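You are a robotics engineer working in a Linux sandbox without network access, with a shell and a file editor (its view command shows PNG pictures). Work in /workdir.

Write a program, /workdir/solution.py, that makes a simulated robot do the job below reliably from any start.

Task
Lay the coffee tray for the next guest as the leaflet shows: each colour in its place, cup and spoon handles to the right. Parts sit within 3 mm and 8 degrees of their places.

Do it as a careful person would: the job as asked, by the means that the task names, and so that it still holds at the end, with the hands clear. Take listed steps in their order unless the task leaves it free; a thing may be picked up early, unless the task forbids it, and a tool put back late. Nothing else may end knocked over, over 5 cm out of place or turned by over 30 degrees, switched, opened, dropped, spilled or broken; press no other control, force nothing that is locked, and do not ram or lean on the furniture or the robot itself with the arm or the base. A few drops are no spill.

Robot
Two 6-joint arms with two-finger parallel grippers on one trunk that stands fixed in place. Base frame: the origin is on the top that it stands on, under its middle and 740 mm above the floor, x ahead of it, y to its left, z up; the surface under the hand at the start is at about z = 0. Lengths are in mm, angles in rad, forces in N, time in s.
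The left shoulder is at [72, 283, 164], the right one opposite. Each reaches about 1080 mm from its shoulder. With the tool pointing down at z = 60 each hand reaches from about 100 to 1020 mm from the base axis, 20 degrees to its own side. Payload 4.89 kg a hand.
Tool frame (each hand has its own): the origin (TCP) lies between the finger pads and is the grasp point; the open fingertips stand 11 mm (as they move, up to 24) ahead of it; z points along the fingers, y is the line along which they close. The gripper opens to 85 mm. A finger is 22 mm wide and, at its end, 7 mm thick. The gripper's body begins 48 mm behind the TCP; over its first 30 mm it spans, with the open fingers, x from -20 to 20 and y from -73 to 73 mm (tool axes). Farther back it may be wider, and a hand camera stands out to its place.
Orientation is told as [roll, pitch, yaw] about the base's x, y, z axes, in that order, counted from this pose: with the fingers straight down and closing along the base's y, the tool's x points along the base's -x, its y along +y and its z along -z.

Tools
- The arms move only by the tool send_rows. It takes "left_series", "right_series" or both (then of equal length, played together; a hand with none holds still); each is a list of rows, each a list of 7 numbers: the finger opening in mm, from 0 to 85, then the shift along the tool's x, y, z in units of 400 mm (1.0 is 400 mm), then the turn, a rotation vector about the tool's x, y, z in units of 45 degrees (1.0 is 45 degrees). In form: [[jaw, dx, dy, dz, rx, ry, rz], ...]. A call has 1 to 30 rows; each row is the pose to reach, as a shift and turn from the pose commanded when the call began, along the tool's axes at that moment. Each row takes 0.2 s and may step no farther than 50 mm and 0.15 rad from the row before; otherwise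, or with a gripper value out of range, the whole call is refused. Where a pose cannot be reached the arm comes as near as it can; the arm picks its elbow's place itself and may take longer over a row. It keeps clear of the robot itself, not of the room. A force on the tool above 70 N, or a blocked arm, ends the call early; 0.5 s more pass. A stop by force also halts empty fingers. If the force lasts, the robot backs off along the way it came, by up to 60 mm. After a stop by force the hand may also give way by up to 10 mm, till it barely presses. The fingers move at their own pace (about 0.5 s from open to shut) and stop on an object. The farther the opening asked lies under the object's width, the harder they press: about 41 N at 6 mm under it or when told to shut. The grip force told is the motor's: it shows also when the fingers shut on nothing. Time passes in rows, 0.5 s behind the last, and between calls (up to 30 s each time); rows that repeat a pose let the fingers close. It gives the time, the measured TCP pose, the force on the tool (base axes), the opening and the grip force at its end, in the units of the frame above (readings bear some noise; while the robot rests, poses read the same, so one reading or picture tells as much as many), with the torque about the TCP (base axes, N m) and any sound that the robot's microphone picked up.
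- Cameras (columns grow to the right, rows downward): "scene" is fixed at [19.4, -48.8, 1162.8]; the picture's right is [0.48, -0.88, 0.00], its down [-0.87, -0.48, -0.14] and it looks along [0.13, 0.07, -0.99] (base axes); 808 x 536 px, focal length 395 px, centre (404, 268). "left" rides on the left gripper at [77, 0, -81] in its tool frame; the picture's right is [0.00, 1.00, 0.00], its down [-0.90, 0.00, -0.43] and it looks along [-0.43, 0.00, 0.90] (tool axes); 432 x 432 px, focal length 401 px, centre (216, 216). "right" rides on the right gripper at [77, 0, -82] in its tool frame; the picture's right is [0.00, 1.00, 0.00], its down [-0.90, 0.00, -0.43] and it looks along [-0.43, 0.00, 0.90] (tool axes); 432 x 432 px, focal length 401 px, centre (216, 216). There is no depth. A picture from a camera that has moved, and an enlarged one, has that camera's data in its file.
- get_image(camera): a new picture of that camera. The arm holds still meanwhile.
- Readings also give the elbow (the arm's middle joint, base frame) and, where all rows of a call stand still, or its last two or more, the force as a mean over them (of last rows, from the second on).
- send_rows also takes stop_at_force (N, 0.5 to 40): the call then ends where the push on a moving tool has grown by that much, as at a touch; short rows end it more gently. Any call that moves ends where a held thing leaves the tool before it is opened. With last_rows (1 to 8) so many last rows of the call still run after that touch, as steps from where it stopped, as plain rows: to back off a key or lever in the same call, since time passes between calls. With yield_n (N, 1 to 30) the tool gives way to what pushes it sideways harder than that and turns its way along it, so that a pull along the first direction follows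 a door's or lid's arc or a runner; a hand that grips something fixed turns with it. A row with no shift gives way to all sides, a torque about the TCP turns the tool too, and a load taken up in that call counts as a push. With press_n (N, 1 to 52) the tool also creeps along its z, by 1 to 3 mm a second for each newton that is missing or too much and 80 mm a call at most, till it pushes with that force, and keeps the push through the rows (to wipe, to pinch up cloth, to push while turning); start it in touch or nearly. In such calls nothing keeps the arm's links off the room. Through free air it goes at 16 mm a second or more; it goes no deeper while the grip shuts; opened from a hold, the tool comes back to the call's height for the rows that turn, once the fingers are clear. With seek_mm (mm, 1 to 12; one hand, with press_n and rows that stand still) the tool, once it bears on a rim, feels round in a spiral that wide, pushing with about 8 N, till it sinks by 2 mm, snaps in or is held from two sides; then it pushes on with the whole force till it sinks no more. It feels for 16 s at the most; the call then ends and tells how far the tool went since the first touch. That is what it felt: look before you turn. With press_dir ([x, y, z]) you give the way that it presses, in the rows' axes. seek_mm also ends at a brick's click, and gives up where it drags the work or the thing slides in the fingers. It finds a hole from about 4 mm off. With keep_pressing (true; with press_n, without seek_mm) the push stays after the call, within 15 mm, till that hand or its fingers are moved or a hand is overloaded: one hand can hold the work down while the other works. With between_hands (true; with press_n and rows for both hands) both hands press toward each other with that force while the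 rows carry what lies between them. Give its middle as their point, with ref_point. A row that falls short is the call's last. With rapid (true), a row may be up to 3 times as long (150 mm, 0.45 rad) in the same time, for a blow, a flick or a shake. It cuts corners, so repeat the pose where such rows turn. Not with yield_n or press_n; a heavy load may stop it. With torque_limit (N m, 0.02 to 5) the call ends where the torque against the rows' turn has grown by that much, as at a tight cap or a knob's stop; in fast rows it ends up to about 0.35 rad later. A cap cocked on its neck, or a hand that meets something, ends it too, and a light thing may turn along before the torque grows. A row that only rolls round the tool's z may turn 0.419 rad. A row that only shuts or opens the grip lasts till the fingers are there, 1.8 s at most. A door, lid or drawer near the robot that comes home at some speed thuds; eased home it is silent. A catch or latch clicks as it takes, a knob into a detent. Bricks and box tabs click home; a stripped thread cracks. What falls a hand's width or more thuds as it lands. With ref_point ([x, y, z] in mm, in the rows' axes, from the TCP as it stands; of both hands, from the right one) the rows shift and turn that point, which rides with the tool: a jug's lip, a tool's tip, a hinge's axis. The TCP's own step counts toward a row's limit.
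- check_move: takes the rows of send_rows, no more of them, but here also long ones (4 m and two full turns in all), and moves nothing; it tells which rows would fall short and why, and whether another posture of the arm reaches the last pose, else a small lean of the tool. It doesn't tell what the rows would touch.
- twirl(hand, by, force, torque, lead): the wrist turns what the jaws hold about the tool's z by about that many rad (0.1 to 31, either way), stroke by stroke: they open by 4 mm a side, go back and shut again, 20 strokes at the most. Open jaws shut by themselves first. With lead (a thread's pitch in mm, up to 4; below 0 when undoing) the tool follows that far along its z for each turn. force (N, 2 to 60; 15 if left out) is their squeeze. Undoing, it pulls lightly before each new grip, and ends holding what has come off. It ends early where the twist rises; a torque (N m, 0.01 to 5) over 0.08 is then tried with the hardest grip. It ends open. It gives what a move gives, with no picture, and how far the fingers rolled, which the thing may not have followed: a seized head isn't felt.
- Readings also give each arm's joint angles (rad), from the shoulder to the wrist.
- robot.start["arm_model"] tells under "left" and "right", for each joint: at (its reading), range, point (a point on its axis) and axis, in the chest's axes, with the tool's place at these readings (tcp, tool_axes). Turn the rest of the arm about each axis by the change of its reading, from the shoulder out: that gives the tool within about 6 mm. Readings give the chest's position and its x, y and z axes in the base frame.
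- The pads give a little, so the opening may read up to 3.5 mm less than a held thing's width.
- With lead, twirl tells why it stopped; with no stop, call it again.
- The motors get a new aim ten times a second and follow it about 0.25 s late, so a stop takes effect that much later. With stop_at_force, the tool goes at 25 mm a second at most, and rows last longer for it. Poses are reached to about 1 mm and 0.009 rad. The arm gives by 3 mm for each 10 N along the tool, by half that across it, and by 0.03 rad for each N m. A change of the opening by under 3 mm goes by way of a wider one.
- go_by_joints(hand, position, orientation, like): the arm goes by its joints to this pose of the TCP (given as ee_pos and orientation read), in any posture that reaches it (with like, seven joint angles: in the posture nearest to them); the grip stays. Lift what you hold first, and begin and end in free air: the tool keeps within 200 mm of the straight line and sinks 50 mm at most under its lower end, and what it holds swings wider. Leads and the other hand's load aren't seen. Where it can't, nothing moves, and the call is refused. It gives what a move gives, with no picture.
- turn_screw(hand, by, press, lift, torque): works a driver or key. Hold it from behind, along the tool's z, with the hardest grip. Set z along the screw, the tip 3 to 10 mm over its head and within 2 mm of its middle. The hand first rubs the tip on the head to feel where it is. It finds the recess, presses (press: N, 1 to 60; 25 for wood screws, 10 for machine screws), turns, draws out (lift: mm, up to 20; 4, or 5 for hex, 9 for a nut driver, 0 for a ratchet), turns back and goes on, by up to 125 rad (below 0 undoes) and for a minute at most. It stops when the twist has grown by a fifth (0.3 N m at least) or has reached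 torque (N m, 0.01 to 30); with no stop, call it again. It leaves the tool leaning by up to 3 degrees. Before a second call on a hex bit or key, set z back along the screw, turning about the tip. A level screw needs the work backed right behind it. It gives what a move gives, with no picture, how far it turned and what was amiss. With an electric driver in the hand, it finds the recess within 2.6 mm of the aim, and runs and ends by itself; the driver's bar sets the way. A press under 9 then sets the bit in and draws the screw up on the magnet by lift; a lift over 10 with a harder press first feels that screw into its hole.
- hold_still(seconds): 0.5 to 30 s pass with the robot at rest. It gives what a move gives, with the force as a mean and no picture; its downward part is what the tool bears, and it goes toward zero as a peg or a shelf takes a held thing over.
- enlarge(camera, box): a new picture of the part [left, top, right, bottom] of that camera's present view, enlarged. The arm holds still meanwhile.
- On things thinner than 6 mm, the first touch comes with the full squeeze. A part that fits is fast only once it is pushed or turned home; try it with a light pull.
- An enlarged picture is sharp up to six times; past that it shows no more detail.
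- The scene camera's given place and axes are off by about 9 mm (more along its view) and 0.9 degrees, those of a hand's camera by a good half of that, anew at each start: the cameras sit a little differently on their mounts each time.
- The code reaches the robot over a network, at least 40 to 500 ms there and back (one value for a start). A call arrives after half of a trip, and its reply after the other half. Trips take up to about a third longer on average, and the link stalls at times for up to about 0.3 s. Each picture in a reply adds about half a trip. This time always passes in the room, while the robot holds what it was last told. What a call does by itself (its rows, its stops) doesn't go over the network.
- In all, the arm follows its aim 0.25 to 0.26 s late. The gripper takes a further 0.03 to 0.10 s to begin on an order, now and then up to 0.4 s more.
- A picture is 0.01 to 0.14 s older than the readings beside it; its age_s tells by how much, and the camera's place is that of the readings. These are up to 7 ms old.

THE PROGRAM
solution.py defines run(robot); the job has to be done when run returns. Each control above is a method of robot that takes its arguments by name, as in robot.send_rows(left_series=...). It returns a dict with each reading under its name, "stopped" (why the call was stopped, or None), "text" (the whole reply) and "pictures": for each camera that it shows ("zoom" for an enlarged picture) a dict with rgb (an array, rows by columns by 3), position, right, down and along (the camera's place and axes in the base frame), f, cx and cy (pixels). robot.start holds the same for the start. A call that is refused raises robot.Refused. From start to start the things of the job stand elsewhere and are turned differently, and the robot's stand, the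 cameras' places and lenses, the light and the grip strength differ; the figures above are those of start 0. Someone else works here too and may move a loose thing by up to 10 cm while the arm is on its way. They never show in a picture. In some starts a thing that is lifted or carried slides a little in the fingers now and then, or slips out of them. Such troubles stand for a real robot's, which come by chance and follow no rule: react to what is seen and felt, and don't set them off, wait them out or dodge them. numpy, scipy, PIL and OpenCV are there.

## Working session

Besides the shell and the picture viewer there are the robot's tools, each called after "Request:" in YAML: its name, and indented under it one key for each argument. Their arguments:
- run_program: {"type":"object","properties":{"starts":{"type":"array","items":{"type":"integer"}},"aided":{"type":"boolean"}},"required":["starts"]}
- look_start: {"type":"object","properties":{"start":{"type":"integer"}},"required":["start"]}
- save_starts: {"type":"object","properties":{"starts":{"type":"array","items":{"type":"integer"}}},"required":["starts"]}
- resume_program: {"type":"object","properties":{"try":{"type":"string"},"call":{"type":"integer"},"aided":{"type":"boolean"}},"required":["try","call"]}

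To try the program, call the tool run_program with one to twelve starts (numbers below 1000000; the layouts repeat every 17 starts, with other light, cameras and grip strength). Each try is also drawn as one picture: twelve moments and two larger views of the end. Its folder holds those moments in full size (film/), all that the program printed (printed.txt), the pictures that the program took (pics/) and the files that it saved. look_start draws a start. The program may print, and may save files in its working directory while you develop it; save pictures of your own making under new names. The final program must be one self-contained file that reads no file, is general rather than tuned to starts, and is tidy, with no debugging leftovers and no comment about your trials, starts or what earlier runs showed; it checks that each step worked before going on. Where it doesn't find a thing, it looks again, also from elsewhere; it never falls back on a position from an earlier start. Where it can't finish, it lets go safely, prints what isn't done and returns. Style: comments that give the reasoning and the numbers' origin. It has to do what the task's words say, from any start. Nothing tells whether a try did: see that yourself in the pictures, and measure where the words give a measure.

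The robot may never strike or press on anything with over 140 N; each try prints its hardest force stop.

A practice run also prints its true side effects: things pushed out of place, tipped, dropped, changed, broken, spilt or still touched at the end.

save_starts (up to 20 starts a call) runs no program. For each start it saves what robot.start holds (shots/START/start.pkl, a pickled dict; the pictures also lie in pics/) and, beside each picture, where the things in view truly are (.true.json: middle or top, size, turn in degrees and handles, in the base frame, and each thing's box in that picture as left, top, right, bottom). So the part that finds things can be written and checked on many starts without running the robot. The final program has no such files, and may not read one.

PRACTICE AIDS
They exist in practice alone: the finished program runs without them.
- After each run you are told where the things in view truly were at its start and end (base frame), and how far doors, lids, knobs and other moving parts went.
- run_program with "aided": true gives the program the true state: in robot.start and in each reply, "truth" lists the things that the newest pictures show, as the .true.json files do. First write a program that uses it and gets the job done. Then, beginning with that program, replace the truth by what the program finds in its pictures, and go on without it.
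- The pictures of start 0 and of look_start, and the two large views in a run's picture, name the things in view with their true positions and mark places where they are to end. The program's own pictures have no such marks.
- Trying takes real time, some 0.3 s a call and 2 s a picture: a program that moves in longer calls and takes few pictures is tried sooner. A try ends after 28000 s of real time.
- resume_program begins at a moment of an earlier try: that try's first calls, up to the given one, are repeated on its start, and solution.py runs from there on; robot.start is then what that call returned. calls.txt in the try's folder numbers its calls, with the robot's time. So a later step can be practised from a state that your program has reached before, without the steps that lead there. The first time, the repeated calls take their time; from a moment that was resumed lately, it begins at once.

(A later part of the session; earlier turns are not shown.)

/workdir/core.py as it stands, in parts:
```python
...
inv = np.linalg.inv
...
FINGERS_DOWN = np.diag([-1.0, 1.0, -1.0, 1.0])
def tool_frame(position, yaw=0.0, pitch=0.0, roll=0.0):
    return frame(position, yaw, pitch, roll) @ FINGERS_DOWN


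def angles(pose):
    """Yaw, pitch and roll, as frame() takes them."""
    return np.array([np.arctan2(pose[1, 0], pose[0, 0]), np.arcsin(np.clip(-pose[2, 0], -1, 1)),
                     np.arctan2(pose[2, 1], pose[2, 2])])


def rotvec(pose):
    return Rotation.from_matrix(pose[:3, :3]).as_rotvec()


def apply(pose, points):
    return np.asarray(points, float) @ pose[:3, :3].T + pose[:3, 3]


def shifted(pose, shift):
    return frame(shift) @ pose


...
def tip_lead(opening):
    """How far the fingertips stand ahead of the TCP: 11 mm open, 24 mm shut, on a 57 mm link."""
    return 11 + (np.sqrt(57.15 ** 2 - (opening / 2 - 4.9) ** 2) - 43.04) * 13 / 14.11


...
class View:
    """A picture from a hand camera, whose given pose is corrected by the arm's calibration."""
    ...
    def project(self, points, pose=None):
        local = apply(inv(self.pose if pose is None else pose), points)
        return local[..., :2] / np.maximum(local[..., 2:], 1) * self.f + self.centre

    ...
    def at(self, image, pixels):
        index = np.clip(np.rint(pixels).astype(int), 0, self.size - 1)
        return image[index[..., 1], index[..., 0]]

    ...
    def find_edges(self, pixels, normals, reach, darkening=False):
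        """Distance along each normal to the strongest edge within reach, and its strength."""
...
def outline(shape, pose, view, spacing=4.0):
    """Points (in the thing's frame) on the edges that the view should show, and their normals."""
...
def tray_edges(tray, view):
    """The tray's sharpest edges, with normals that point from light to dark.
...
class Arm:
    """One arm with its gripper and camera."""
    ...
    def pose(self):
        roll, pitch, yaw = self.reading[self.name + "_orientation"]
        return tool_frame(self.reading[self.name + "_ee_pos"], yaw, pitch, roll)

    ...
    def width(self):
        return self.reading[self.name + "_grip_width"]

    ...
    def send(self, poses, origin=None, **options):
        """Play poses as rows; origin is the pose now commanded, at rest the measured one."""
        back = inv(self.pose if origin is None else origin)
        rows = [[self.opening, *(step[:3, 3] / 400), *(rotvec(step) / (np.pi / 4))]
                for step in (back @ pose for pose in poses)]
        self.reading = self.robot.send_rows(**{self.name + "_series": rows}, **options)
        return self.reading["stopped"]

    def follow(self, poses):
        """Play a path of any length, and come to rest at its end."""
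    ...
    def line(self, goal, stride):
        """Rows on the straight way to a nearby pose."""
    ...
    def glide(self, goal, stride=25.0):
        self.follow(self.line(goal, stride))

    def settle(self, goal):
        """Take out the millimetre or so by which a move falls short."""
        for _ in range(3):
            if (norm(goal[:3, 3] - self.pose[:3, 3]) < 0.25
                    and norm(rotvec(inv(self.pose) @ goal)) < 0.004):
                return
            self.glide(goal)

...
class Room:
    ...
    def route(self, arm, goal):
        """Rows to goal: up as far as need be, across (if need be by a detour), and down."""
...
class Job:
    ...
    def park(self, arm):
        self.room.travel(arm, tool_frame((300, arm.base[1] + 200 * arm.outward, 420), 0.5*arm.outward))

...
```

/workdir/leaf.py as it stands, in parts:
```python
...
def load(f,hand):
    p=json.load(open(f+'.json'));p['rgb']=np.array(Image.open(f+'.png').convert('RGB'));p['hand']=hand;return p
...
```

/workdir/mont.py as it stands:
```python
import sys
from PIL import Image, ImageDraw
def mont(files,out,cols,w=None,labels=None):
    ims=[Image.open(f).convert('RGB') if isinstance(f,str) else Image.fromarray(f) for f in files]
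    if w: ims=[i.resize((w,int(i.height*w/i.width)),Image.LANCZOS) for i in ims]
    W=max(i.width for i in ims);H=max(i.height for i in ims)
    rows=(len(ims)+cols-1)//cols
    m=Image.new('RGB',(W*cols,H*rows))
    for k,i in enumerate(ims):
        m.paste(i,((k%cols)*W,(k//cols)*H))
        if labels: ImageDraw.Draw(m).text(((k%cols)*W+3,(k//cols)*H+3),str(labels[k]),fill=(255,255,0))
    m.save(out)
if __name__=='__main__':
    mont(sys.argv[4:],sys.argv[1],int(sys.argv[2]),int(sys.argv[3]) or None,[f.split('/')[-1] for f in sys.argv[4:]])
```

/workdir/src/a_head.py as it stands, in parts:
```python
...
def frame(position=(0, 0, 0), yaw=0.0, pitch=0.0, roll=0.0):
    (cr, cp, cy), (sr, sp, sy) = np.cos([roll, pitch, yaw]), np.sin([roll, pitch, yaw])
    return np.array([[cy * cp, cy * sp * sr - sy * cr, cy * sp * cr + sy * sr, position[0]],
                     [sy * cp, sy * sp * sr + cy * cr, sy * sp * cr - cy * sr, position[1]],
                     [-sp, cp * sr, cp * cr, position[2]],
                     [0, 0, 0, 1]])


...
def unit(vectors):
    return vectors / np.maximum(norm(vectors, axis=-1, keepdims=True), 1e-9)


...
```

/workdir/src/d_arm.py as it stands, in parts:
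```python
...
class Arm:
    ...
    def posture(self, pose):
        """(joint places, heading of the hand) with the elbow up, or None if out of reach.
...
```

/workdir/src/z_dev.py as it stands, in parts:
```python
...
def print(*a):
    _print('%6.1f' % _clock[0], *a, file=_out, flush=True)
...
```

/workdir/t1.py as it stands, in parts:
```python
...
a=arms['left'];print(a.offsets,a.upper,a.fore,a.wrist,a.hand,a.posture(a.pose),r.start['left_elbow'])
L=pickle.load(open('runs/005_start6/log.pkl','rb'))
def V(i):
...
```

```bash
cd /workdir; cat > dv.py <<'E'
import pickle,time,glob,sys,os
import numpy as np
from core import *
import core
from mont import mont
np.set_printoptions(precision=2, suppress=True, linewidth=170)
class R: pass
class Run:
    def __init__(s,d):
        s.d=d;s.L=pickle.load(open(d+'/log.pkl','rb'));r=R();r.start=s.L['start'];s.robot=r
        s.arms={n:Arm(r,n) for n in('left','right')};s.views=s.L['views'];s.calls=s.L['calls']
        s.mount={};s.tray={}
        for v in s.views:
            s.mount[v['arm']]=v['mount']
            if v['tray'] is not None: s.tray[v['arm']]=v['tray']
        for n,m in s.mount.items(): s.arms[n].mount=m
    def put(s,name,tool,width=85):
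        a=s.arms[name];a.reading=dict(a.reading);y,p,r=angles(tool@FINGERS_DOWN)
        a.reading[name+'_ee_pos']=tool[:3,3];a.reading[name+'_orientation']=[r,p,y];a.reading[name+'_grip_width']=width;return a
    def V(s,i):
        v=s.views[i];w=View(v['picture'],s.put(v['arm'],v['tool'],v['width']));w.index=i;return w
    def idx(s,caller,arm=None): return [i for i,v in enumerate(s.views) if caller in v['caller'] and arm in(None,v['arm'])]
def draw(view,items,scale=1):
    im=cv2.resize(view.rgb.astype(np.uint8),None,fx=scale,fy=scale,interpolation=cv2.INTER_CUBIC)
    for shape,pose,label in items:
        pts,_=outline(shape,pose,view)
        px=(view.project(apply(pose,pts))+.5)*scale
        for q in px: cv2.circle(im,(int(q[0]),int(q[1])),0 if scale<2 else 1,(255,255,0),-1)
        if label and len(px): cv2.putText(im,label,(int(px[:,0].min()),int(px[:,1].min())-3),0,.4,(255,255,0))
    return im
E
cat > t2.py <<'E'
from dv import *
for d in sorted(glob.glob('runs/006*')):
  r=Run(d)
  for n in('left','right'):
    idx=r.idx('calibrate',n)
    if len(idx)<5: continue
    print(d,n,r.tray[n][:3,3],round(angles(r.tray[n])[0]*1000,1))
    for i in idx:
        v=r.V(i);a=v.arm
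        D=inv(v.tool@a.lens)@v.given
        tray=r.tray[n]
        pts,nr=tray_edges(tray,v);px=v.project(apply(tray,pts));o,s=v.find_edges(px,nr,3,True);ok=v.at(v.open,px)&(s>4)&(abs(o)<1.5)
        c=(px-216)/100
        A=np.c_[nr,(nr*c[:,::-1]*(-1,1)).sum(1),(nr*c).sum(1),np.ones(len(c))][ok];sol=np.linalg.lstsq(A,o[ok],rcond=None)[0]
        print('   ',D[:3,3],rotvec(D)*1000,'res',sol,(o[ok]-A@sol).std().round(2),ok.sum(),angles(v.tool@FINGERS_DOWN))
ims=[]
for d in ['runs/006_start15','runs/006_start10','runs/006_start1']:
    r=Run(d);ims+=[r.views[i]['picture']['rgb'] for i in (r.idx('survey')[:5])]
mont(ims,'v/a.png',5,400)
E
python3 t2.py | head -30
```

```text
runs/006_start1 left [306.38  -9.37  -0.26] -6.8
    [ 0.54 -0.24  0.08] [ 0.1   0.73 -2.1 ] res [ 0.07 -0.06  0.01  0.06 -0.02] 0.33 408 [-1.05  0.35 -0.  ]
    [ 0.26 -0.53  0.12] [ 0.49  2.06 -0.91] res [-0.08  0.04  0.01 -0.    0.16] 0.2 425 [-1.95 -0.15  0.  ]
    [ 0.37 -0.7  -0.04] [ 1.1   0.77 -1.18] res [ 0.18  0.03  0.06 -0.06  0.09] 0.21 354 [-2.95 -0.   -0.  ]
    [-0.01 -0.42  0.2 ] [-0.05  0.45 -0.56] res [-0.2  -0.18  0.    0.05  0.12] 0.24 319 [-1.05 -0.01 -0.  ]
    [0.07 0.06 0.59] [ 0.19 -0.06 -1.3 ] res [ 0.4   0.14 -0.04  0.01  0.09] 0.3 389 [-0.15  0.34  0.  ]
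    [-0.12 -0.69 -0.21] [ 1.17 -0.08 -0.93] res [-0.36 -0.01 -0.05 -0.03  0.16] 0.19 415 [ 0.85 -0.05  0.  ]
runs/006_start1 right [306.61  -9.65   0.82] 0.9
    [-0.28 -0.31  0.02] [-0.    0.3   0.48] res [-0.01  0.03  0.01  0.01 -0.01] 0.33 382 [ 1.03  0.35 -0.  ]
    [ 0.31 -0.02 -0.12] [ 2.8  -0.49 -0.34] res [-0.15  0.01  0.07 -0.15  0.2 ] 0.27 389 [ 1.94 -0.16  0.  ]
    [ 1.3  -0.51 -0.22] [ 1.46 -0.99  0.48] res [ 0.01 -0.03  0.02 -0.03  0.12] 0.21 324 [ 2.94 -0.   -0.  ]
    [-0.02 -0.36 -0.34] [ 0.41 -0.57 -0.56] res [-0.04 -0.1  -0.08 -0.04  0.22] 0.2 321 [ 1.04 -0.   -0.  ]
    [0.31 0.08 0.06] [-0.33 -0.04  0.04] res [ 0.18 -0.02 -0.03  0.07  0.1 ] 0.33 410 [0.14 0.35 0.  ]
    [0.19 0.51 0.07] [0.87 1.1  0.35] res [-0.16  0.01  0.   -0.06  0.16] 0.24 400 [-0.86 -0.05  0.  ]
runs/006_start10 left [305.82  -8.66   0.03] -1.3
    [-0.22  0.01  0.06] [ 0.61 -0.65 -1.4 ] res [-0.08  0.08  0.    0.06 -0.03] 0.34 414 [-1.05  0.35 -0.  ]
    [-0.25  0.08  0.  ] [ 1.59 -1.39 -0.82] res [ 0.12 -0.19 -0.05 -0.06  0.23] 0.18 426 [-1.94 -0.15  0.  ]
    [-0.09  0.06  0.1 ] [ 0.88 -1.54 -2.01] res [ 0.09  0.1  -0.    0.04  0.16] 0.24 350 [-2.96 -0.01  0.  ]
    [-0.06 -0.17 -0.01] [ 0.11 -1.78  1.2 ] res [-0.17  0.03 -0.   -0.15  0.21] 0.22 326 [-1.04 -0.    0.  ]
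    [-0.08 -0.34  0.05] [-0.76 -0.58 -1.02] res [-0.07 -0.07  0.03  0.07  0.14] 0.3 388 [-0.16  0.34  0.  ]
    [0.03 0.1  0.02] [ 0.28 -0.01 -0.94] res [ 0.07  0.17  0.   -0.02  0.23] 0.18 407 [ 0.85 -0.06  0.  ]
runs/006_start10 right [305.5   -8.42   0.41] 0.0
    [-0.11  0.22  0.37] [-2.35 -0.23  0.91] res [-0.14  0.18 -0.11  0.07 -0.03] 0.33 405 [1.05 0.35 0.  ]
    [0.16 0.45 0.56] [-0.88 -0.45  1.02] res [ 0.26  0.01  0.05 -0.    0.23] 0.22 383 [ 1.96 -0.15 -0.  ]
    [-0.82  0.47  0.64] [-1.78 -2.31 -1.13] res [ 0.2  -0.01 -0.06 -0.02  0.14] 0.24 327 [ 2.95 -0.   -0.  ]
    [-0.19  0.33  0.43] [-0.76 -1.12 -0.25] res [-0.46  0.04 -0.07 -0.1   0.28] 0.18 316 [ 1.05 -0.    0.  ]
    [-0.2  -0.08  0.03] [-0.34  0.9  -0.61] res [ 0.06 -0.17 -0.05  0.08  0.13] 0.35 404 [ 0.15  0.35 -0.  ]
    [-1.03 -0.07  0.06] [ 1.31  0.15 -1.38] res [ 0.05 -0.13  0.02 -0.2   0.24] 0.22 408 [-0.85 -0.05  0.  ]
runs/006_start15 left [256.5   40.84   0.38] -3.2
    [ 0.27 -0.33  0.14] [ 0.11  1.14 -0.86] res [ 0.03 -0.03  0.    0.04  0.  ] 0.34 405 [-1.09  0.35  0.  ]
```

```bash
cd /workdir; python3 t2.py >/dev/null
```

```text
(no output)
```

View /workdir/v/a.png

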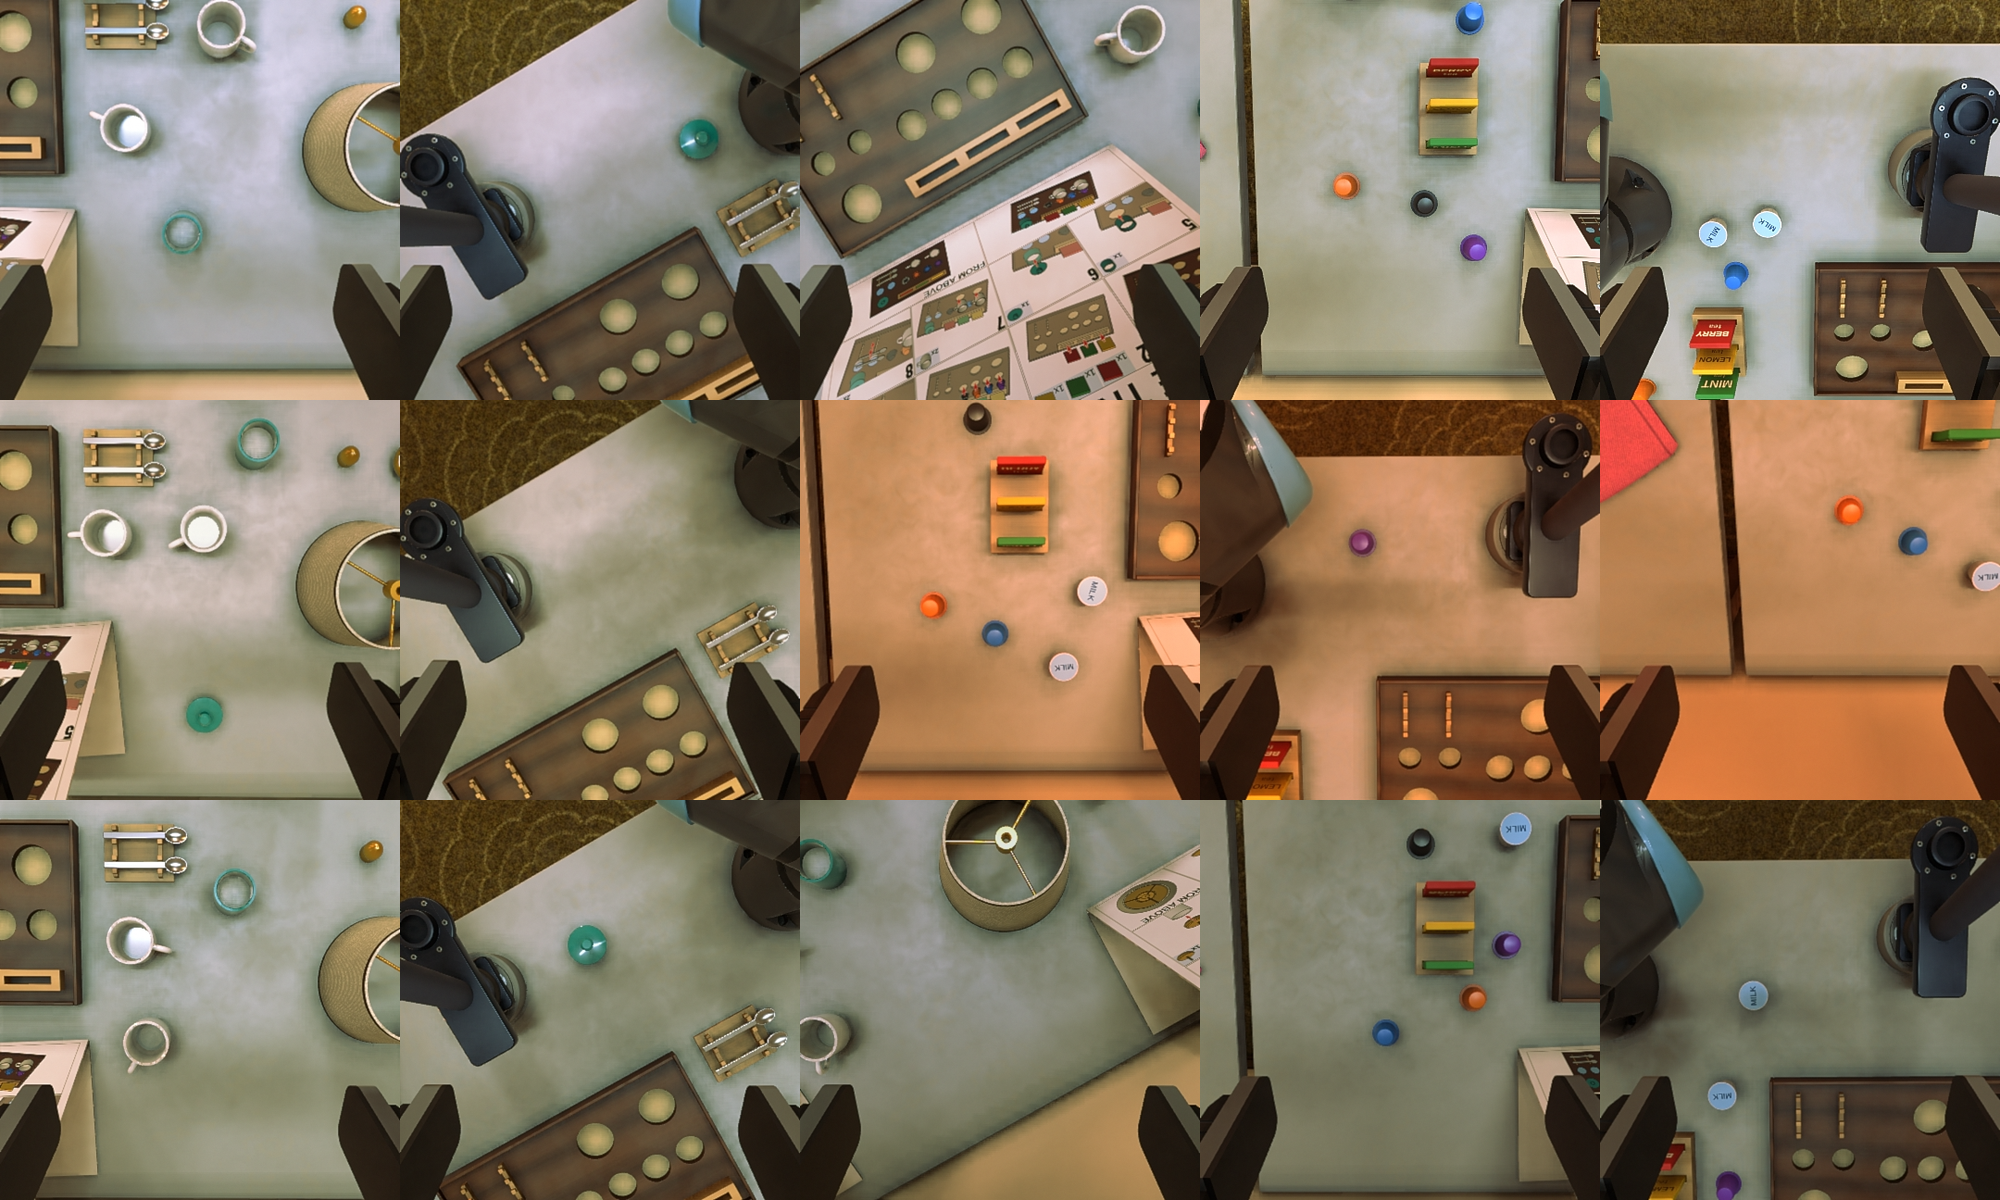

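```bash
cd /workdir; cat > x3.py <<'E'
def run(robot):
    job=Job(robot);a=job.arms[1]
    for arm in job.arms: arm.glide(shifted(arm.pose, (-60, 0, 400 - arm.pose[2, 3])), 45)
    job.park(job.arms[0])
    def err(goal): return np.r_[a.pose[:3,3]-goal[:3,3],rotvec(inv(goal)@a.pose)*1000]
    def trace(goal,n=4):
        print('  end',err(goal))
        for k in range(n):
            a.reading=robot.hold_still(seconds=0.5);print('   +',err(goal))
    g=tool_frame((300,-100,250),0.5);a.follow(job.room.route(a,g));trace(g)
    g=tool_frame((400,-400,250),-0.5);a.follow(job.room.route(a,g));trace(g)
    a.glide(g);trace(g,2);a.glide(g);trace(g,2)
    g=tool_frame((450,-450,150),-0.5)
    rows=a.line(g,25);s=a.pose
    rows=[shifted(g,(s[:3,3]-g[:3,3])*f) for f in(.8,.6,.4,.2,.1,.04,.01,0)];a.follow(rows);trace(g,3)
    for d in((0.5,0,0),(0,0.5,0),(-0.5,0,0),(0,-0.5,0),(0,0,-30),(0,0,30)):
        g=shifted(a.pose,d);a.glide(g);print(d);trace(g,1)
    for w,st,f in((85,2,4),(55,1,3),(30,2,3),(10,1,2),(30,4,4)):
        a.opening=w;g=tool_frame((450,-450,tip_lead(w)+12),-0.5);a.glide(g);a.settle(g)
        r=a.send(a.line(shifted(g,(0,0,-20)),st)[:30],stop_at_force=f)
        print(w,a.width,'z',a.pose[2,3],'model',round(tip_lead(w),1),a.reading['right_wrist_force'])
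        a.reading=robot.hold_still(seconds=0.5);print('    ',a.pose[2,3],a.reading['right_wrist_force'])
        a.glide(shifted(a.pose,(0,0,20)))
    print(robot.check_move(right_series=[[85,0,0,-.1,0,0,0],[85,1.2,0,0,0,0,0]]))
E
cat core.py x3.py src/z_dev.py > solution.py
```

```text
(no output)
```

Request:
run_program:
  starts: [0]

```text
start 0: the program ran to its end; ended at 107 s after 71 calls; force stops 0; side effects: none; picture: runs/007_start0/film.png
truly, at the start (base frame, mm): tea packet middle [328.0, -240.0, 38.0], turned -90.0 degrees; tea packet middle [373.0, -240.0, 38.0], turned -90.0 degrees; tea packet middle [283.0, -240.0, 38.0], turned -90.0 degrees; coffee capsule middle [427.0, -285.0, 15.0], turned -105.0 degrees; coffee capsule middle [194.0, -186.0, 15.0], turned 5.0 degrees; coffee capsule middle [389.0, -139.0, 15.0], turned -18.0 degrees; milk pot middle [170.0, -253.0, 14.0], turned -43.0 degrees; milk pot middle [316.0, -344.0, 14.0], turned -136.0 degrees; sugar pot middle [3.0, 207.0, 22.0], turned -48.0 degrees; sugar pot lid middle [453.0, 467.0, 14.0], turned -20.0 degrees; espresso cup middle [400.0, 358.0, 28.0], turned -53.0 degrees; espresso cup middle [343.0, 495.0, 28.0], turned 109.0 degrees; espresso spoon middle [207.0, 363.0, 15.0], turned -90.0 degrees; espresso spoon middle [243.0, 363.0, 15.0], turned -90.0 degrees; leaflet middle [584.0, 119.0, 133.0], turned -90.0 degrees; coffee tray middle [306.0, 90.0, 19.0], turned -90.0 degrees
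truly, at the end (base frame, mm): tea packet middle [328.0, -240.0, 38.0], turned -90.0 degrees; tea packet middle [373.0, -240.0, 38.0], turned -90.0 degrees; tea packet middle [283.0, -240.0, 38.0], turned -90.0 degrees; coffee capsule middle [3.0, -271.0, 15.0], turned -12.0 degrees; coffee capsule middle [427.0, -285.0, 15.0], turned -105.0 degrees; coffee capsule middle [194.0, -186.0, 15.0], turned 5.0 degrees; coffee capsule middle [389.0, -139.0, 15.0], turned -18.0 degrees; milk pot middle [170.0, -253.0, 14.0], turned -43.0 degrees; milk pot middle [316.0, -344.0, 14.0], turned -136.0 degrees; sugar pot middle [3.0, 207.0, 22.0], turned -48.0 degrees; sugar pot lid middle [453.0, 467.0, 14.0], turned -20.0 degrees; espresso cup middle [400.0, 358.0, 28.0], turned -53.0 degrees; espresso cup middle [343.0, 495.0, 28.0], turned 109.0 degrees; lamp shade middle [388.0, 675.0, 54.0], turned -90.0 degrees; shade finial middle [223.0, 650.0, 14.0], turned -90.0 degrees; pink t-shirt middle [274.0, -822.0, 2.0]
real 74 cpu 0 views 0
```

```bash
cd /workdir; cat $(ls -d runs/* | tail -1)/dev.txt | cut -c1-700
```

```text
   8.6   end [ 4.8  1.4 -4.8 -2.  -4.  -1. ]
   9.8    + [ 5.   1.4 -4.8 -2.  -2.   1. ]
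  11.1    + [ 4.9  1.4 -4.8 -2.  -2.   1. ]
  12.3    + [ 5.   1.4 -4.8 -2.  -2.   1. ]
  13.6    + [ 4.9  1.4 -4.7 -2.  -2.   1. ]
  16.4   end [-4.7  -1.9   2.3   4.    1.99 -3.  ]
  17.6    + [-4.7  -1.8   2.4   4.    1.99 -3.  ]
  18.9    + [-4.7  -1.8   2.4   4.    1.99 -3.  ]
  20.1    + [-4.7  -1.8   2.4   4.    1.99 -3.  ]
  21.4    + [-4.7  -1.8   2.4   4.    1.99 -3.  ]
  22.8   end [ 0.8   1.    0.3  -3.99 -3.01  6.99]
  24.1    + [ 0.8   1.    0.3  -3.99 -3.01  6.99]
  25.5    + [ 0.8   1.    0.3  -3.99 -3.01  6.99]
  26.9   end [ 1.5  0.2  0.4  3.   2.  -2. ]
  28.2    + [ 1.4  0.2  0.4  3.   2.  -2. ]
  29.4    + [ 1.4  0.2  0.4  3.   2.  -2. ]
  32.2   end [-0.7  1.4  0.  -0.  -4.  -2. ]
  33.4    + [-0.7  1.4  0.  -0.  -4.  -2. ]
  34.7    + [-0.7  1.4  0.  -0.  -4.  -2. ]
  36.0    + [-0.7  1.4  0.  -0.  -4.  -2. ]
  37.3 (0.5, 0, 0)
  37.3   end [ 0.5  0.3  0.1  0.  -0.   0. ]
  38.6    + [ 0.6  0.3  0.1  0.  -0.   0. ]
  39.9 (0, 0.5, 0)
  39.9   end [ 0.  -0.5  0.   0.  -0.   0. ]
  41.2    + [ 0.  -0.6  0.   0.  -0.   0. ]
  42.5 (-0.5, 0, 0)
  42.5   end [ 0.5  0.   0.   0.  -0.   0. ]
  43.8    + [ 0.5  0.   0.   0.  -0.   0. ]
  45.1 (0, -0.5, 0)
  45.1   end [ 0.4 -0.1 -0.2  0.  -0.   0. ]
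  46.4    + [ 0.4 -0.1 -0.1  0.  -0.   0. ]
  48.0 (0, 0, -30)
  48.0   end [-0.5 -0.4  1.3  0.  -0.   0. ]
  49.2    + [-0.5 -0.4  1.3  0.  -0.   0. ]
  50.8 (0, 0, 30)
  50.8   end [-0.9  1.1 -0.7  0.  -0.   0. ]
  52.0    + [-0.9  1.1 -0.7  0.  -0.   0. ]
  61.0    call 40 send_rows STOPPED stopped in row 9 (right hand): the force on the tool changed by as much as was asked; the commanded pose now lies on the row's line, as far along as the tool got
  61.0 85 85.2 z 10.7 model 11.0 [-0.3, -0.5, 0.4]
  62.2      10.7 [-0.7, 0.5, 0.4]
  72.7    call 47 send_rows STOPPED stopped in row 15 (right hand): the force on the tool changed by as much as was asked; the commanded pose now lies on the row's line, as far along as the tool got
  72.7 55 55.4 z 20.0 model 19.7 [-0.4, -0.5, 0.2]
  74.1      20.0 [-0.6, 0.3, 0.2]
  83.1    call 54 send_rows STOPPED stopped in row 7 (right hand): the force on the tool changed by as much as was asked; the commanded pose now lies on the row's line, as far along as the tool got
  83.1 30 30.1 z 23.5 model 23.2 [0.2, -1.1, 1.2]
  84.4      23.5 [0.1, -1.2, 0.9]
  94.4    call 61 send_rows STOPPED stopped in row 13 (right hand): the force on the tool changed by as much as was asked; the commanded pose now lies on the row's line, as far along as the tool got
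  94.4 10 9.9 z 24.6 model 24.0 [0.0, 0.4, 0.0]
  95.7      24.6 [-1.0, 0.5, 1.0]
 104.3    call 68 send_rows STOPPED stopped in row 6 (right hand): the force on the tool changed by as much as was asked; the commanded pose now lies on the row's line, as far along as the tool got
 104.3 30 29.9 z 23.7 model 23.2 [0.1, -0.2, 0.0]
 105.6      23.7 [0.3, 0.2, 1.3]
 106.9 {'stopped': None, 'text': "right hand would fall short: row 2 (row 2: the arm would meet the robot's body; short by 283.0 mm and 0.0 rad; no clear posture reaches the last pose from here; it does with the tool turned by [-0.227, 0.122, 0.0] rad about the base axes)", 'right hand would fall short': "row 2 (row 2: the arm would meet the robot's body; short by 283.0 mm and 0.0 rad; no clear posture reaches the last pose from here; it does with the tool turned by [-0.227, 0.122, 0.0] rad about the base axes)", 'pictures': {}}
```

```bash
cd /workdir; cat > t3.py <<'E'
from dv import *
def joints(a,pose):
    places,head=a.posture(pose)
    sh,el,eli,w1,w2,w3=places
    across=(sh-a.base)/a.offsets[1];az=np.arctan2(-across[0],across[1]);ahead=np.array([np.cos(az),np.sin(az),0])
    lift=np.arctan2((el-sh)@ahead,(el-sh)[2]);fo=np.arctan2((w1-eli)@ahead,(w1-eli)[2]);link=unit(w3-w2)
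    pt=pose[:3,2]
    return np.array([az,lift,fo-lift,fo+np.arctan2(link[2],link@ahead),np.arcsin(pt@across),np.arctan2(pose[:3, 0] @ np.cross(pt, link), -pose[:3, 0] @ link)])
if __name__=='__main__':
  r=Run(sys.argv[1]);a=r.arms['right'];cmd=a.pose;q=joints(a,cmd);np.set_printoptions(precision=1)
  for n,k,kw,rep in r.calls[:40]:
    if k=='send_rows' and 'right_series' in kw:
        c0=cmd;last=np.zeros(6)
        for row in kw['right_series']:
            D=frame(np.array(row[1:4])*400);D[:3,:3]=Rotation.from_rotvec(np.array(row[4:])*np.pi/4).as_matrix();cmd=c0@D
            q2=joints(a,cmd);last=np.where(abs(q2-q)>1e-5,q2-q,last);q=q2
        a.reading=rep
        print(n,'last',last*1000,'err',(joints(a,a.pose)-q)*1000,a.pose[:3,3]-cmd[:3,3])
E
python3 t3.py runs/007_start0
```

```text
2 last [ 11.1 -36.1 -22.4 -58.5   0.  -11.1] err [-2.1 -5.7  0.  -5.7  0.   2.1] [-2.1 -1.6  2.1]
4 last [ 63.8 -14.2  76.4  62.2   0.   19.6] err [-5.4  2.9  6.  13.1  1.7  6.4] [ 2.7 -0.2 -2.7]
9 last [-106.4   22.3  -13.6    8.7   -0.2  -18.5] err [-8.5 -4.7  4.5 -2.9 -0.9 10.5] [-2.2 -2.2 -1. ]
14 last [  7.6  12.8  -0.2  15.2   3.6 -10.6] err [-6.8 -5.5  4.9  0.3  2.7  1.9] [-1.4 -1.1 -0.7]
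17 last [-1.2  0.8 -0.6 -3.4 -3.5  8.2] err [-2.6  1.2 -0.4 -0.8  0.  -0.4] [ 0.1 -0.9 -0.3]
20 last [-0.7  3.   0.6  3.6  0.   0.7] err [ 0.2 -3.5  4.5  3.4 -0.4 -1.2] [-1.   0.4 -0.4]
24 last [ 0.6  1.4 -1.1  0.3  0.  -0.6] err [ 1.5 -2.3  3.3  3.3 -0.4 -2.5] [-0.5  0.7 -0.3]
26 last [ 1.2 -0.1  0.1 -0.   0.  -1.2] err [ 0.3 -1.9  3.   3.4 -0.4 -1.3] [-0.4  0.2 -0.3]
28 last [-0.6 -1.4  1.1 -0.3  0.   0.6] err [ 0.7 -0.5  1.8  3.7 -0.4 -1.6] [ 0.1  0.1 -0.3]
30 last [-1.2  0.1 -0.1  0.   0.   1.2] err [ 0.9  0.9  1.3  4.7 -0.4 -1.8] [ 0.5  0.  -0.5]
32 last [ 0.  25.7 24.8 50.5  0.  -0. ] err [-0.7 -2.5 -0.1 -0.2 -0.4 -0.3] [ 0.  -0.4  0.9]
34 last [ -0.  -23.2 -26.  -49.2   0.    0. ] err [ 1.  -4.2  3.3  1.5 -0.4 -2. ] [-0.9  0.7  0.2]
36 last [-0.6 60.5 20.9 80.7  0.   0.3] err [ 1.9  2.8 -6.5 -4.5 -2.2 -0.9] [ 1.8 -0.7  0.6]
37 last [-1.  -5.4  9.7  7.4  1.8 -1. ] err [ 3.2  3.8 -5.6 -5.7 -4.  -0.1] [ 0.8 -0.2 -0.2]
38 last [-1.3 -1.1 -0.9  1.2  1.8 -0.7] err [-2.6  3.8 -1.3  0.2  2.9 -0.4] [ 0.4 -0.5 -1. ]
39 last [ 5.8  0.  -4.3 -5.8 -6.9  0.2] err [-0.2  0.1 -1.  -0.7 -2.3  0.3] [ 0.1 -0.8  0.2]
40 last [-0.2  6.1  1.4  7.2  0.5 -0.1] err [ -0.2 -25.5  -6.9 -35.1  -2.1   3.2] [-0.7 -0.3  7.9]
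```

```bash
cd /workdir && ls && wc -l src/* && cat src/a_head.py src/b_things.py
```

```text
ba.npy
ba.py
core.py
dv.py
leaf.py
mont.py
pics
prof.py
prof2.py
runs
shots
solution.py
src
start0
t1.py
t2.py
t3.py
v
vis.py
x2.py
x3.py
xlib.py
   96 src/a_head.py
   61 src/b_things.py
  288 src/c_vision.py
  288 src/d_arm.py
  123 src/e_job0.py
   45 src/z_dev.py
  901 total
"""Lay the coffee tray as its leaflet shows.

The hand cameras do all the measuring. The program
  1. finds the tray and, on its pattern of seats, calibrates each hand camera's mount,
  2. reads from the leaflet's "FROM ABOVE" panel which colour goes where,
  3. surveys the table for the parts,
  4. lays them in the leaflet's order: a close look, the grip, a look at how the part sits in
     the fingers, a guarded descent, and a look at the result,
  5. checks the whole tray once more and moves the hands clear.

Lengths are in mm, angles in rad, and poses are 4 x 4 matrices in the base frame.
"""
import itertools
from dataclasses import dataclass, field

import cv2
import numpy as np
from scipy import ndimage
from scipy.optimize import linear_sum_assignment
from scipy.spatial.transform import Rotation

inv = np.linalg.inv
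norm = np.linalg.norm


class Mishap(Exception):
    """A step did not go as planned; the caller may look again and retry."""


# ---------------------------------------------------------------------------------- geometry

def frame(position=(0, 0, 0), yaw=0.0, pitch=0.0, roll=0.0):
    (cr, cp, cy), (sr, sp, sy) = np.cos([roll, pitch, yaw]), np.sin([roll, pitch, yaw])
    return np.array([[cy * cp, cy * sp * sr - sy * cr, cy * sp * cr + sy * sr, position[0]],
                     [sy * cp, sy * sp * sr + cy * cr, sy * sp * cr - cy * sr, position[1]],
                     [-sp, cp * sr, cp * cr, position[2]],
                     [0, 0, 0, 1]])


# The tool's axes when its orientation reads [0, 0, 0].
FINGERS_DOWN = np.diag([-1.0, 1.0, -1.0, 1.0])


def tool_frame(position, yaw=0.0, pitch=0.0, roll=0.0):
    return frame(position, yaw, pitch, roll) @ FINGERS_DOWN


def angles(pose):
    """Yaw, pitch and roll, as frame() takes them."""
    return np.array([np.arctan2(pose[1, 0], pose[0, 0]), np.arcsin(np.clip(-pose[2, 0], -1, 1)),
                     np.arctan2(pose[2, 1], pose[2, 2])])


def rotvec(pose):
    return Rotation.from_matrix(pose[:3, :3]).as_rotvec()


def apply(pose, points):
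    return np.asarray(points, float) @ pose[:3, :3].T + pose[:3, 3]


def shifted(pose, shift):
    return frame(shift) @ pose


def wrap(angle):
    return (angle + np.pi) % (2 * np.pi) - np.pi


def unit(vectors):
    return vectors / np.maximum(norm(vectors, axis=-1, keepdims=True), 1e-9)


def ring(radius, z, centre=(0, 0), count=48):
    turn = np.arange(count) * 2 * np.pi / count
    return np.c_[centre[0] + radius * np.cos(turn), centre[1] + radius * np.sin(turn),
                 np.full(count, float(z))]


def lathe(*profile):
    return np.vstack([ring(radius, z) for radius, z in profile])


def oblong(half_x, half_y, z, centre=(0, 0)):
    return np.array([[centre[0] + sx * half_x, centre[1] + sy * half_y, z]
                     for sx, sy in ((1, 1), (-1, 1), (-1, -1), (1, -1))], float)


def block(half_x, half_y, bottom, top, centre=(0, 0)):
    return np.vstack([oblong(half_x, half_y, z, centre) for z in (bottom, top)])


def grid(xs, ys, z=0.0):
    return np.array([[x, y, z] for x in xs for y in ys], float)


# ------------------------------------------------------------------- the things and their sizes
# Sizes were triangulated from calibrated close-ups of the things themselves.

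@dataclass(eq=False)
class Shape:
    """What a camera sees of a thing, in its own frame (origin under its middle, z up)."""
    hulls: list                                 # convex pieces; their union gives the silhouette
    faces: list = field(default_factory=list)   # outlines drawn on its upper side


# The tray's frame: origin on the table under its middle, x away from the guest, y to the left.
TRAY_HALF = (115.0, 185.0)
TRAY_TOP, SEAT_FLOOR, TRAY_RIM, HOLDER_TOP, RAIL_TOP, PEG_TOP = 18.0, 9.5, 25.0, 36.5, 26.0, 32.0
SLOTS = [(82.0, y) for y in (127.0, 55.0, -17.0)]
SLOT_HALF = (5.3, 29.2)
CAPSULE_SEATS = [(12.0, y) for y in (139.0, 87.0, 35.0, -17.0)]
MILK_SEATS = [(-3.0, -86.0), (-3.0, -141.0)]
POT_SEAT = (66.0, -126.0)
CUP_SEATS = [(-62.0, 129.0), (-62.0, 34.0)]
SPOON_LANES = [(-52.0, -108.0), (-85.0, -108.0)]
RAILS = (-90.0, -147.0)
RECESSES = ([(seat, 19.1) for seat in CAPSULE_SEATS] + [(seat, 15.3) for seat in MILK_SEATS]
            + [(seat, 24.8) for seat in CUP_SEATS] + [(POT_SEAT, 25.7)])
TRAY = Shape([], [ring(radius, (TRAY_TOP + SEAT_FLOOR) / 2, seat) for seat, radius in RECESSES]
             + [oblong(*SLOT_HALF, HOLDER_TOP, slot) for slot in SLOTS]
             + [oblong(13.0, 111.0, HOLDER_TOP, SLOTS[1]), oblong(*TRAY_HALF, TRAY_RIM)])

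# The leaflet's frame: origin under the middle of its lower edge, axes as the tray's. It is an A3
# sheet that leans back on a stand, and its panel shows the tray at a scale of 0.3.
SHEET_HALF, SHEET_TOP, SHEET_LEAN, STAND_DEPTH = 210.0, 265.0, np.radians(60), 193.0
PANEL = frame(pitch=-SHEET_LEAN) @ frame((49.0, -100.5, 0)) @ np.diag([0.3, 0.3, 0.3, 1])
LEAFLET = Shape([], [apply(PANEL, outline) for outline in
                     [oblong(*TRAY_HALF, 0), oblong(13.0, 111.0, 0, SLOTS[1]),
                      ring(25.5, 0, POT_SEAT)] + [ring(18.5, 0, seat) for seat in MILK_SEATS]
                     + [ring(23.5, 0, seat) for seat in CUP_SEATS]])

# The job's stretch of table in the tray's frame. The wall is at its back, and other people's
# things stand beyond its ends.
AREA_X, AREA_Y = (-340.0, 385.0), (-540.0, 500.0)

CUP_BODY = Shape([lathe((23.5, 0), (23.5, 13)), lathe((27.4, 13), (27.4, 55.7))],
                 [ring(27.4, 55.7), ring(24.2, 55.7)])
HANDLE_LINE = [(27, 47.5), (38, 47.5), (44, 44), (46.3, 38), (46.3, 32), (44, 26), (38, 22.5),
               (27, 22.5)]
HANDLE_SECTION = 3.2 * unit(np.array([p for p in itertools.product((-1., 0, 1), repeat=3) if any(p)]))
CUP_HANDLE = Shape([np.vstack([HANDLE_SECTION + (r, 0, z) for r, z in piece])
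                    for piece in zip(HANDLE_LINE, HANDLE_LINE[1:])])
SPOON_BOWL = ring(1, 0) * (14.0, 9.6, 0) + (-38.8, 0, 5.0)
SHAPES = {
    "packet": Shape([block(28, 4.5, 0, 65.7)], [oblong(28, 4.5, 65.7)]),
    "capsule": Shape([lathe((18.5, 0), (18.5, 1.2)), lathe((15.3, 1.2), (12.3, 25), (10.2, 28.6))]),
    "milk": Shape([lathe((13, 0), (15.8, 27.3)), lathe((18.8, 27.3), (18.8, 28.6))],
                  [ring(18.8, 28.6)]),
    "pot": Shape([lathe((25, 0), (25, 43.6))], [ring(25, 43.6), ring(22.2, 43.6)]),
    "lid": Shape([lathe((21, 0), (21, 6)), lathe((25.4, 6), (25.4, 8.8)),
                  lathe((7, 8.8), (8.5, 24), (5.8, 26.7))]),
    "cup": Shape(CUP_BODY.hulls + CUP_HANDLE.hulls, CUP_BODY.faces),
    "spoon": Shape([block(38.8, 3.5, 0, 4.0, (13.7, 0)), SPOON_BOWL]),
}
```

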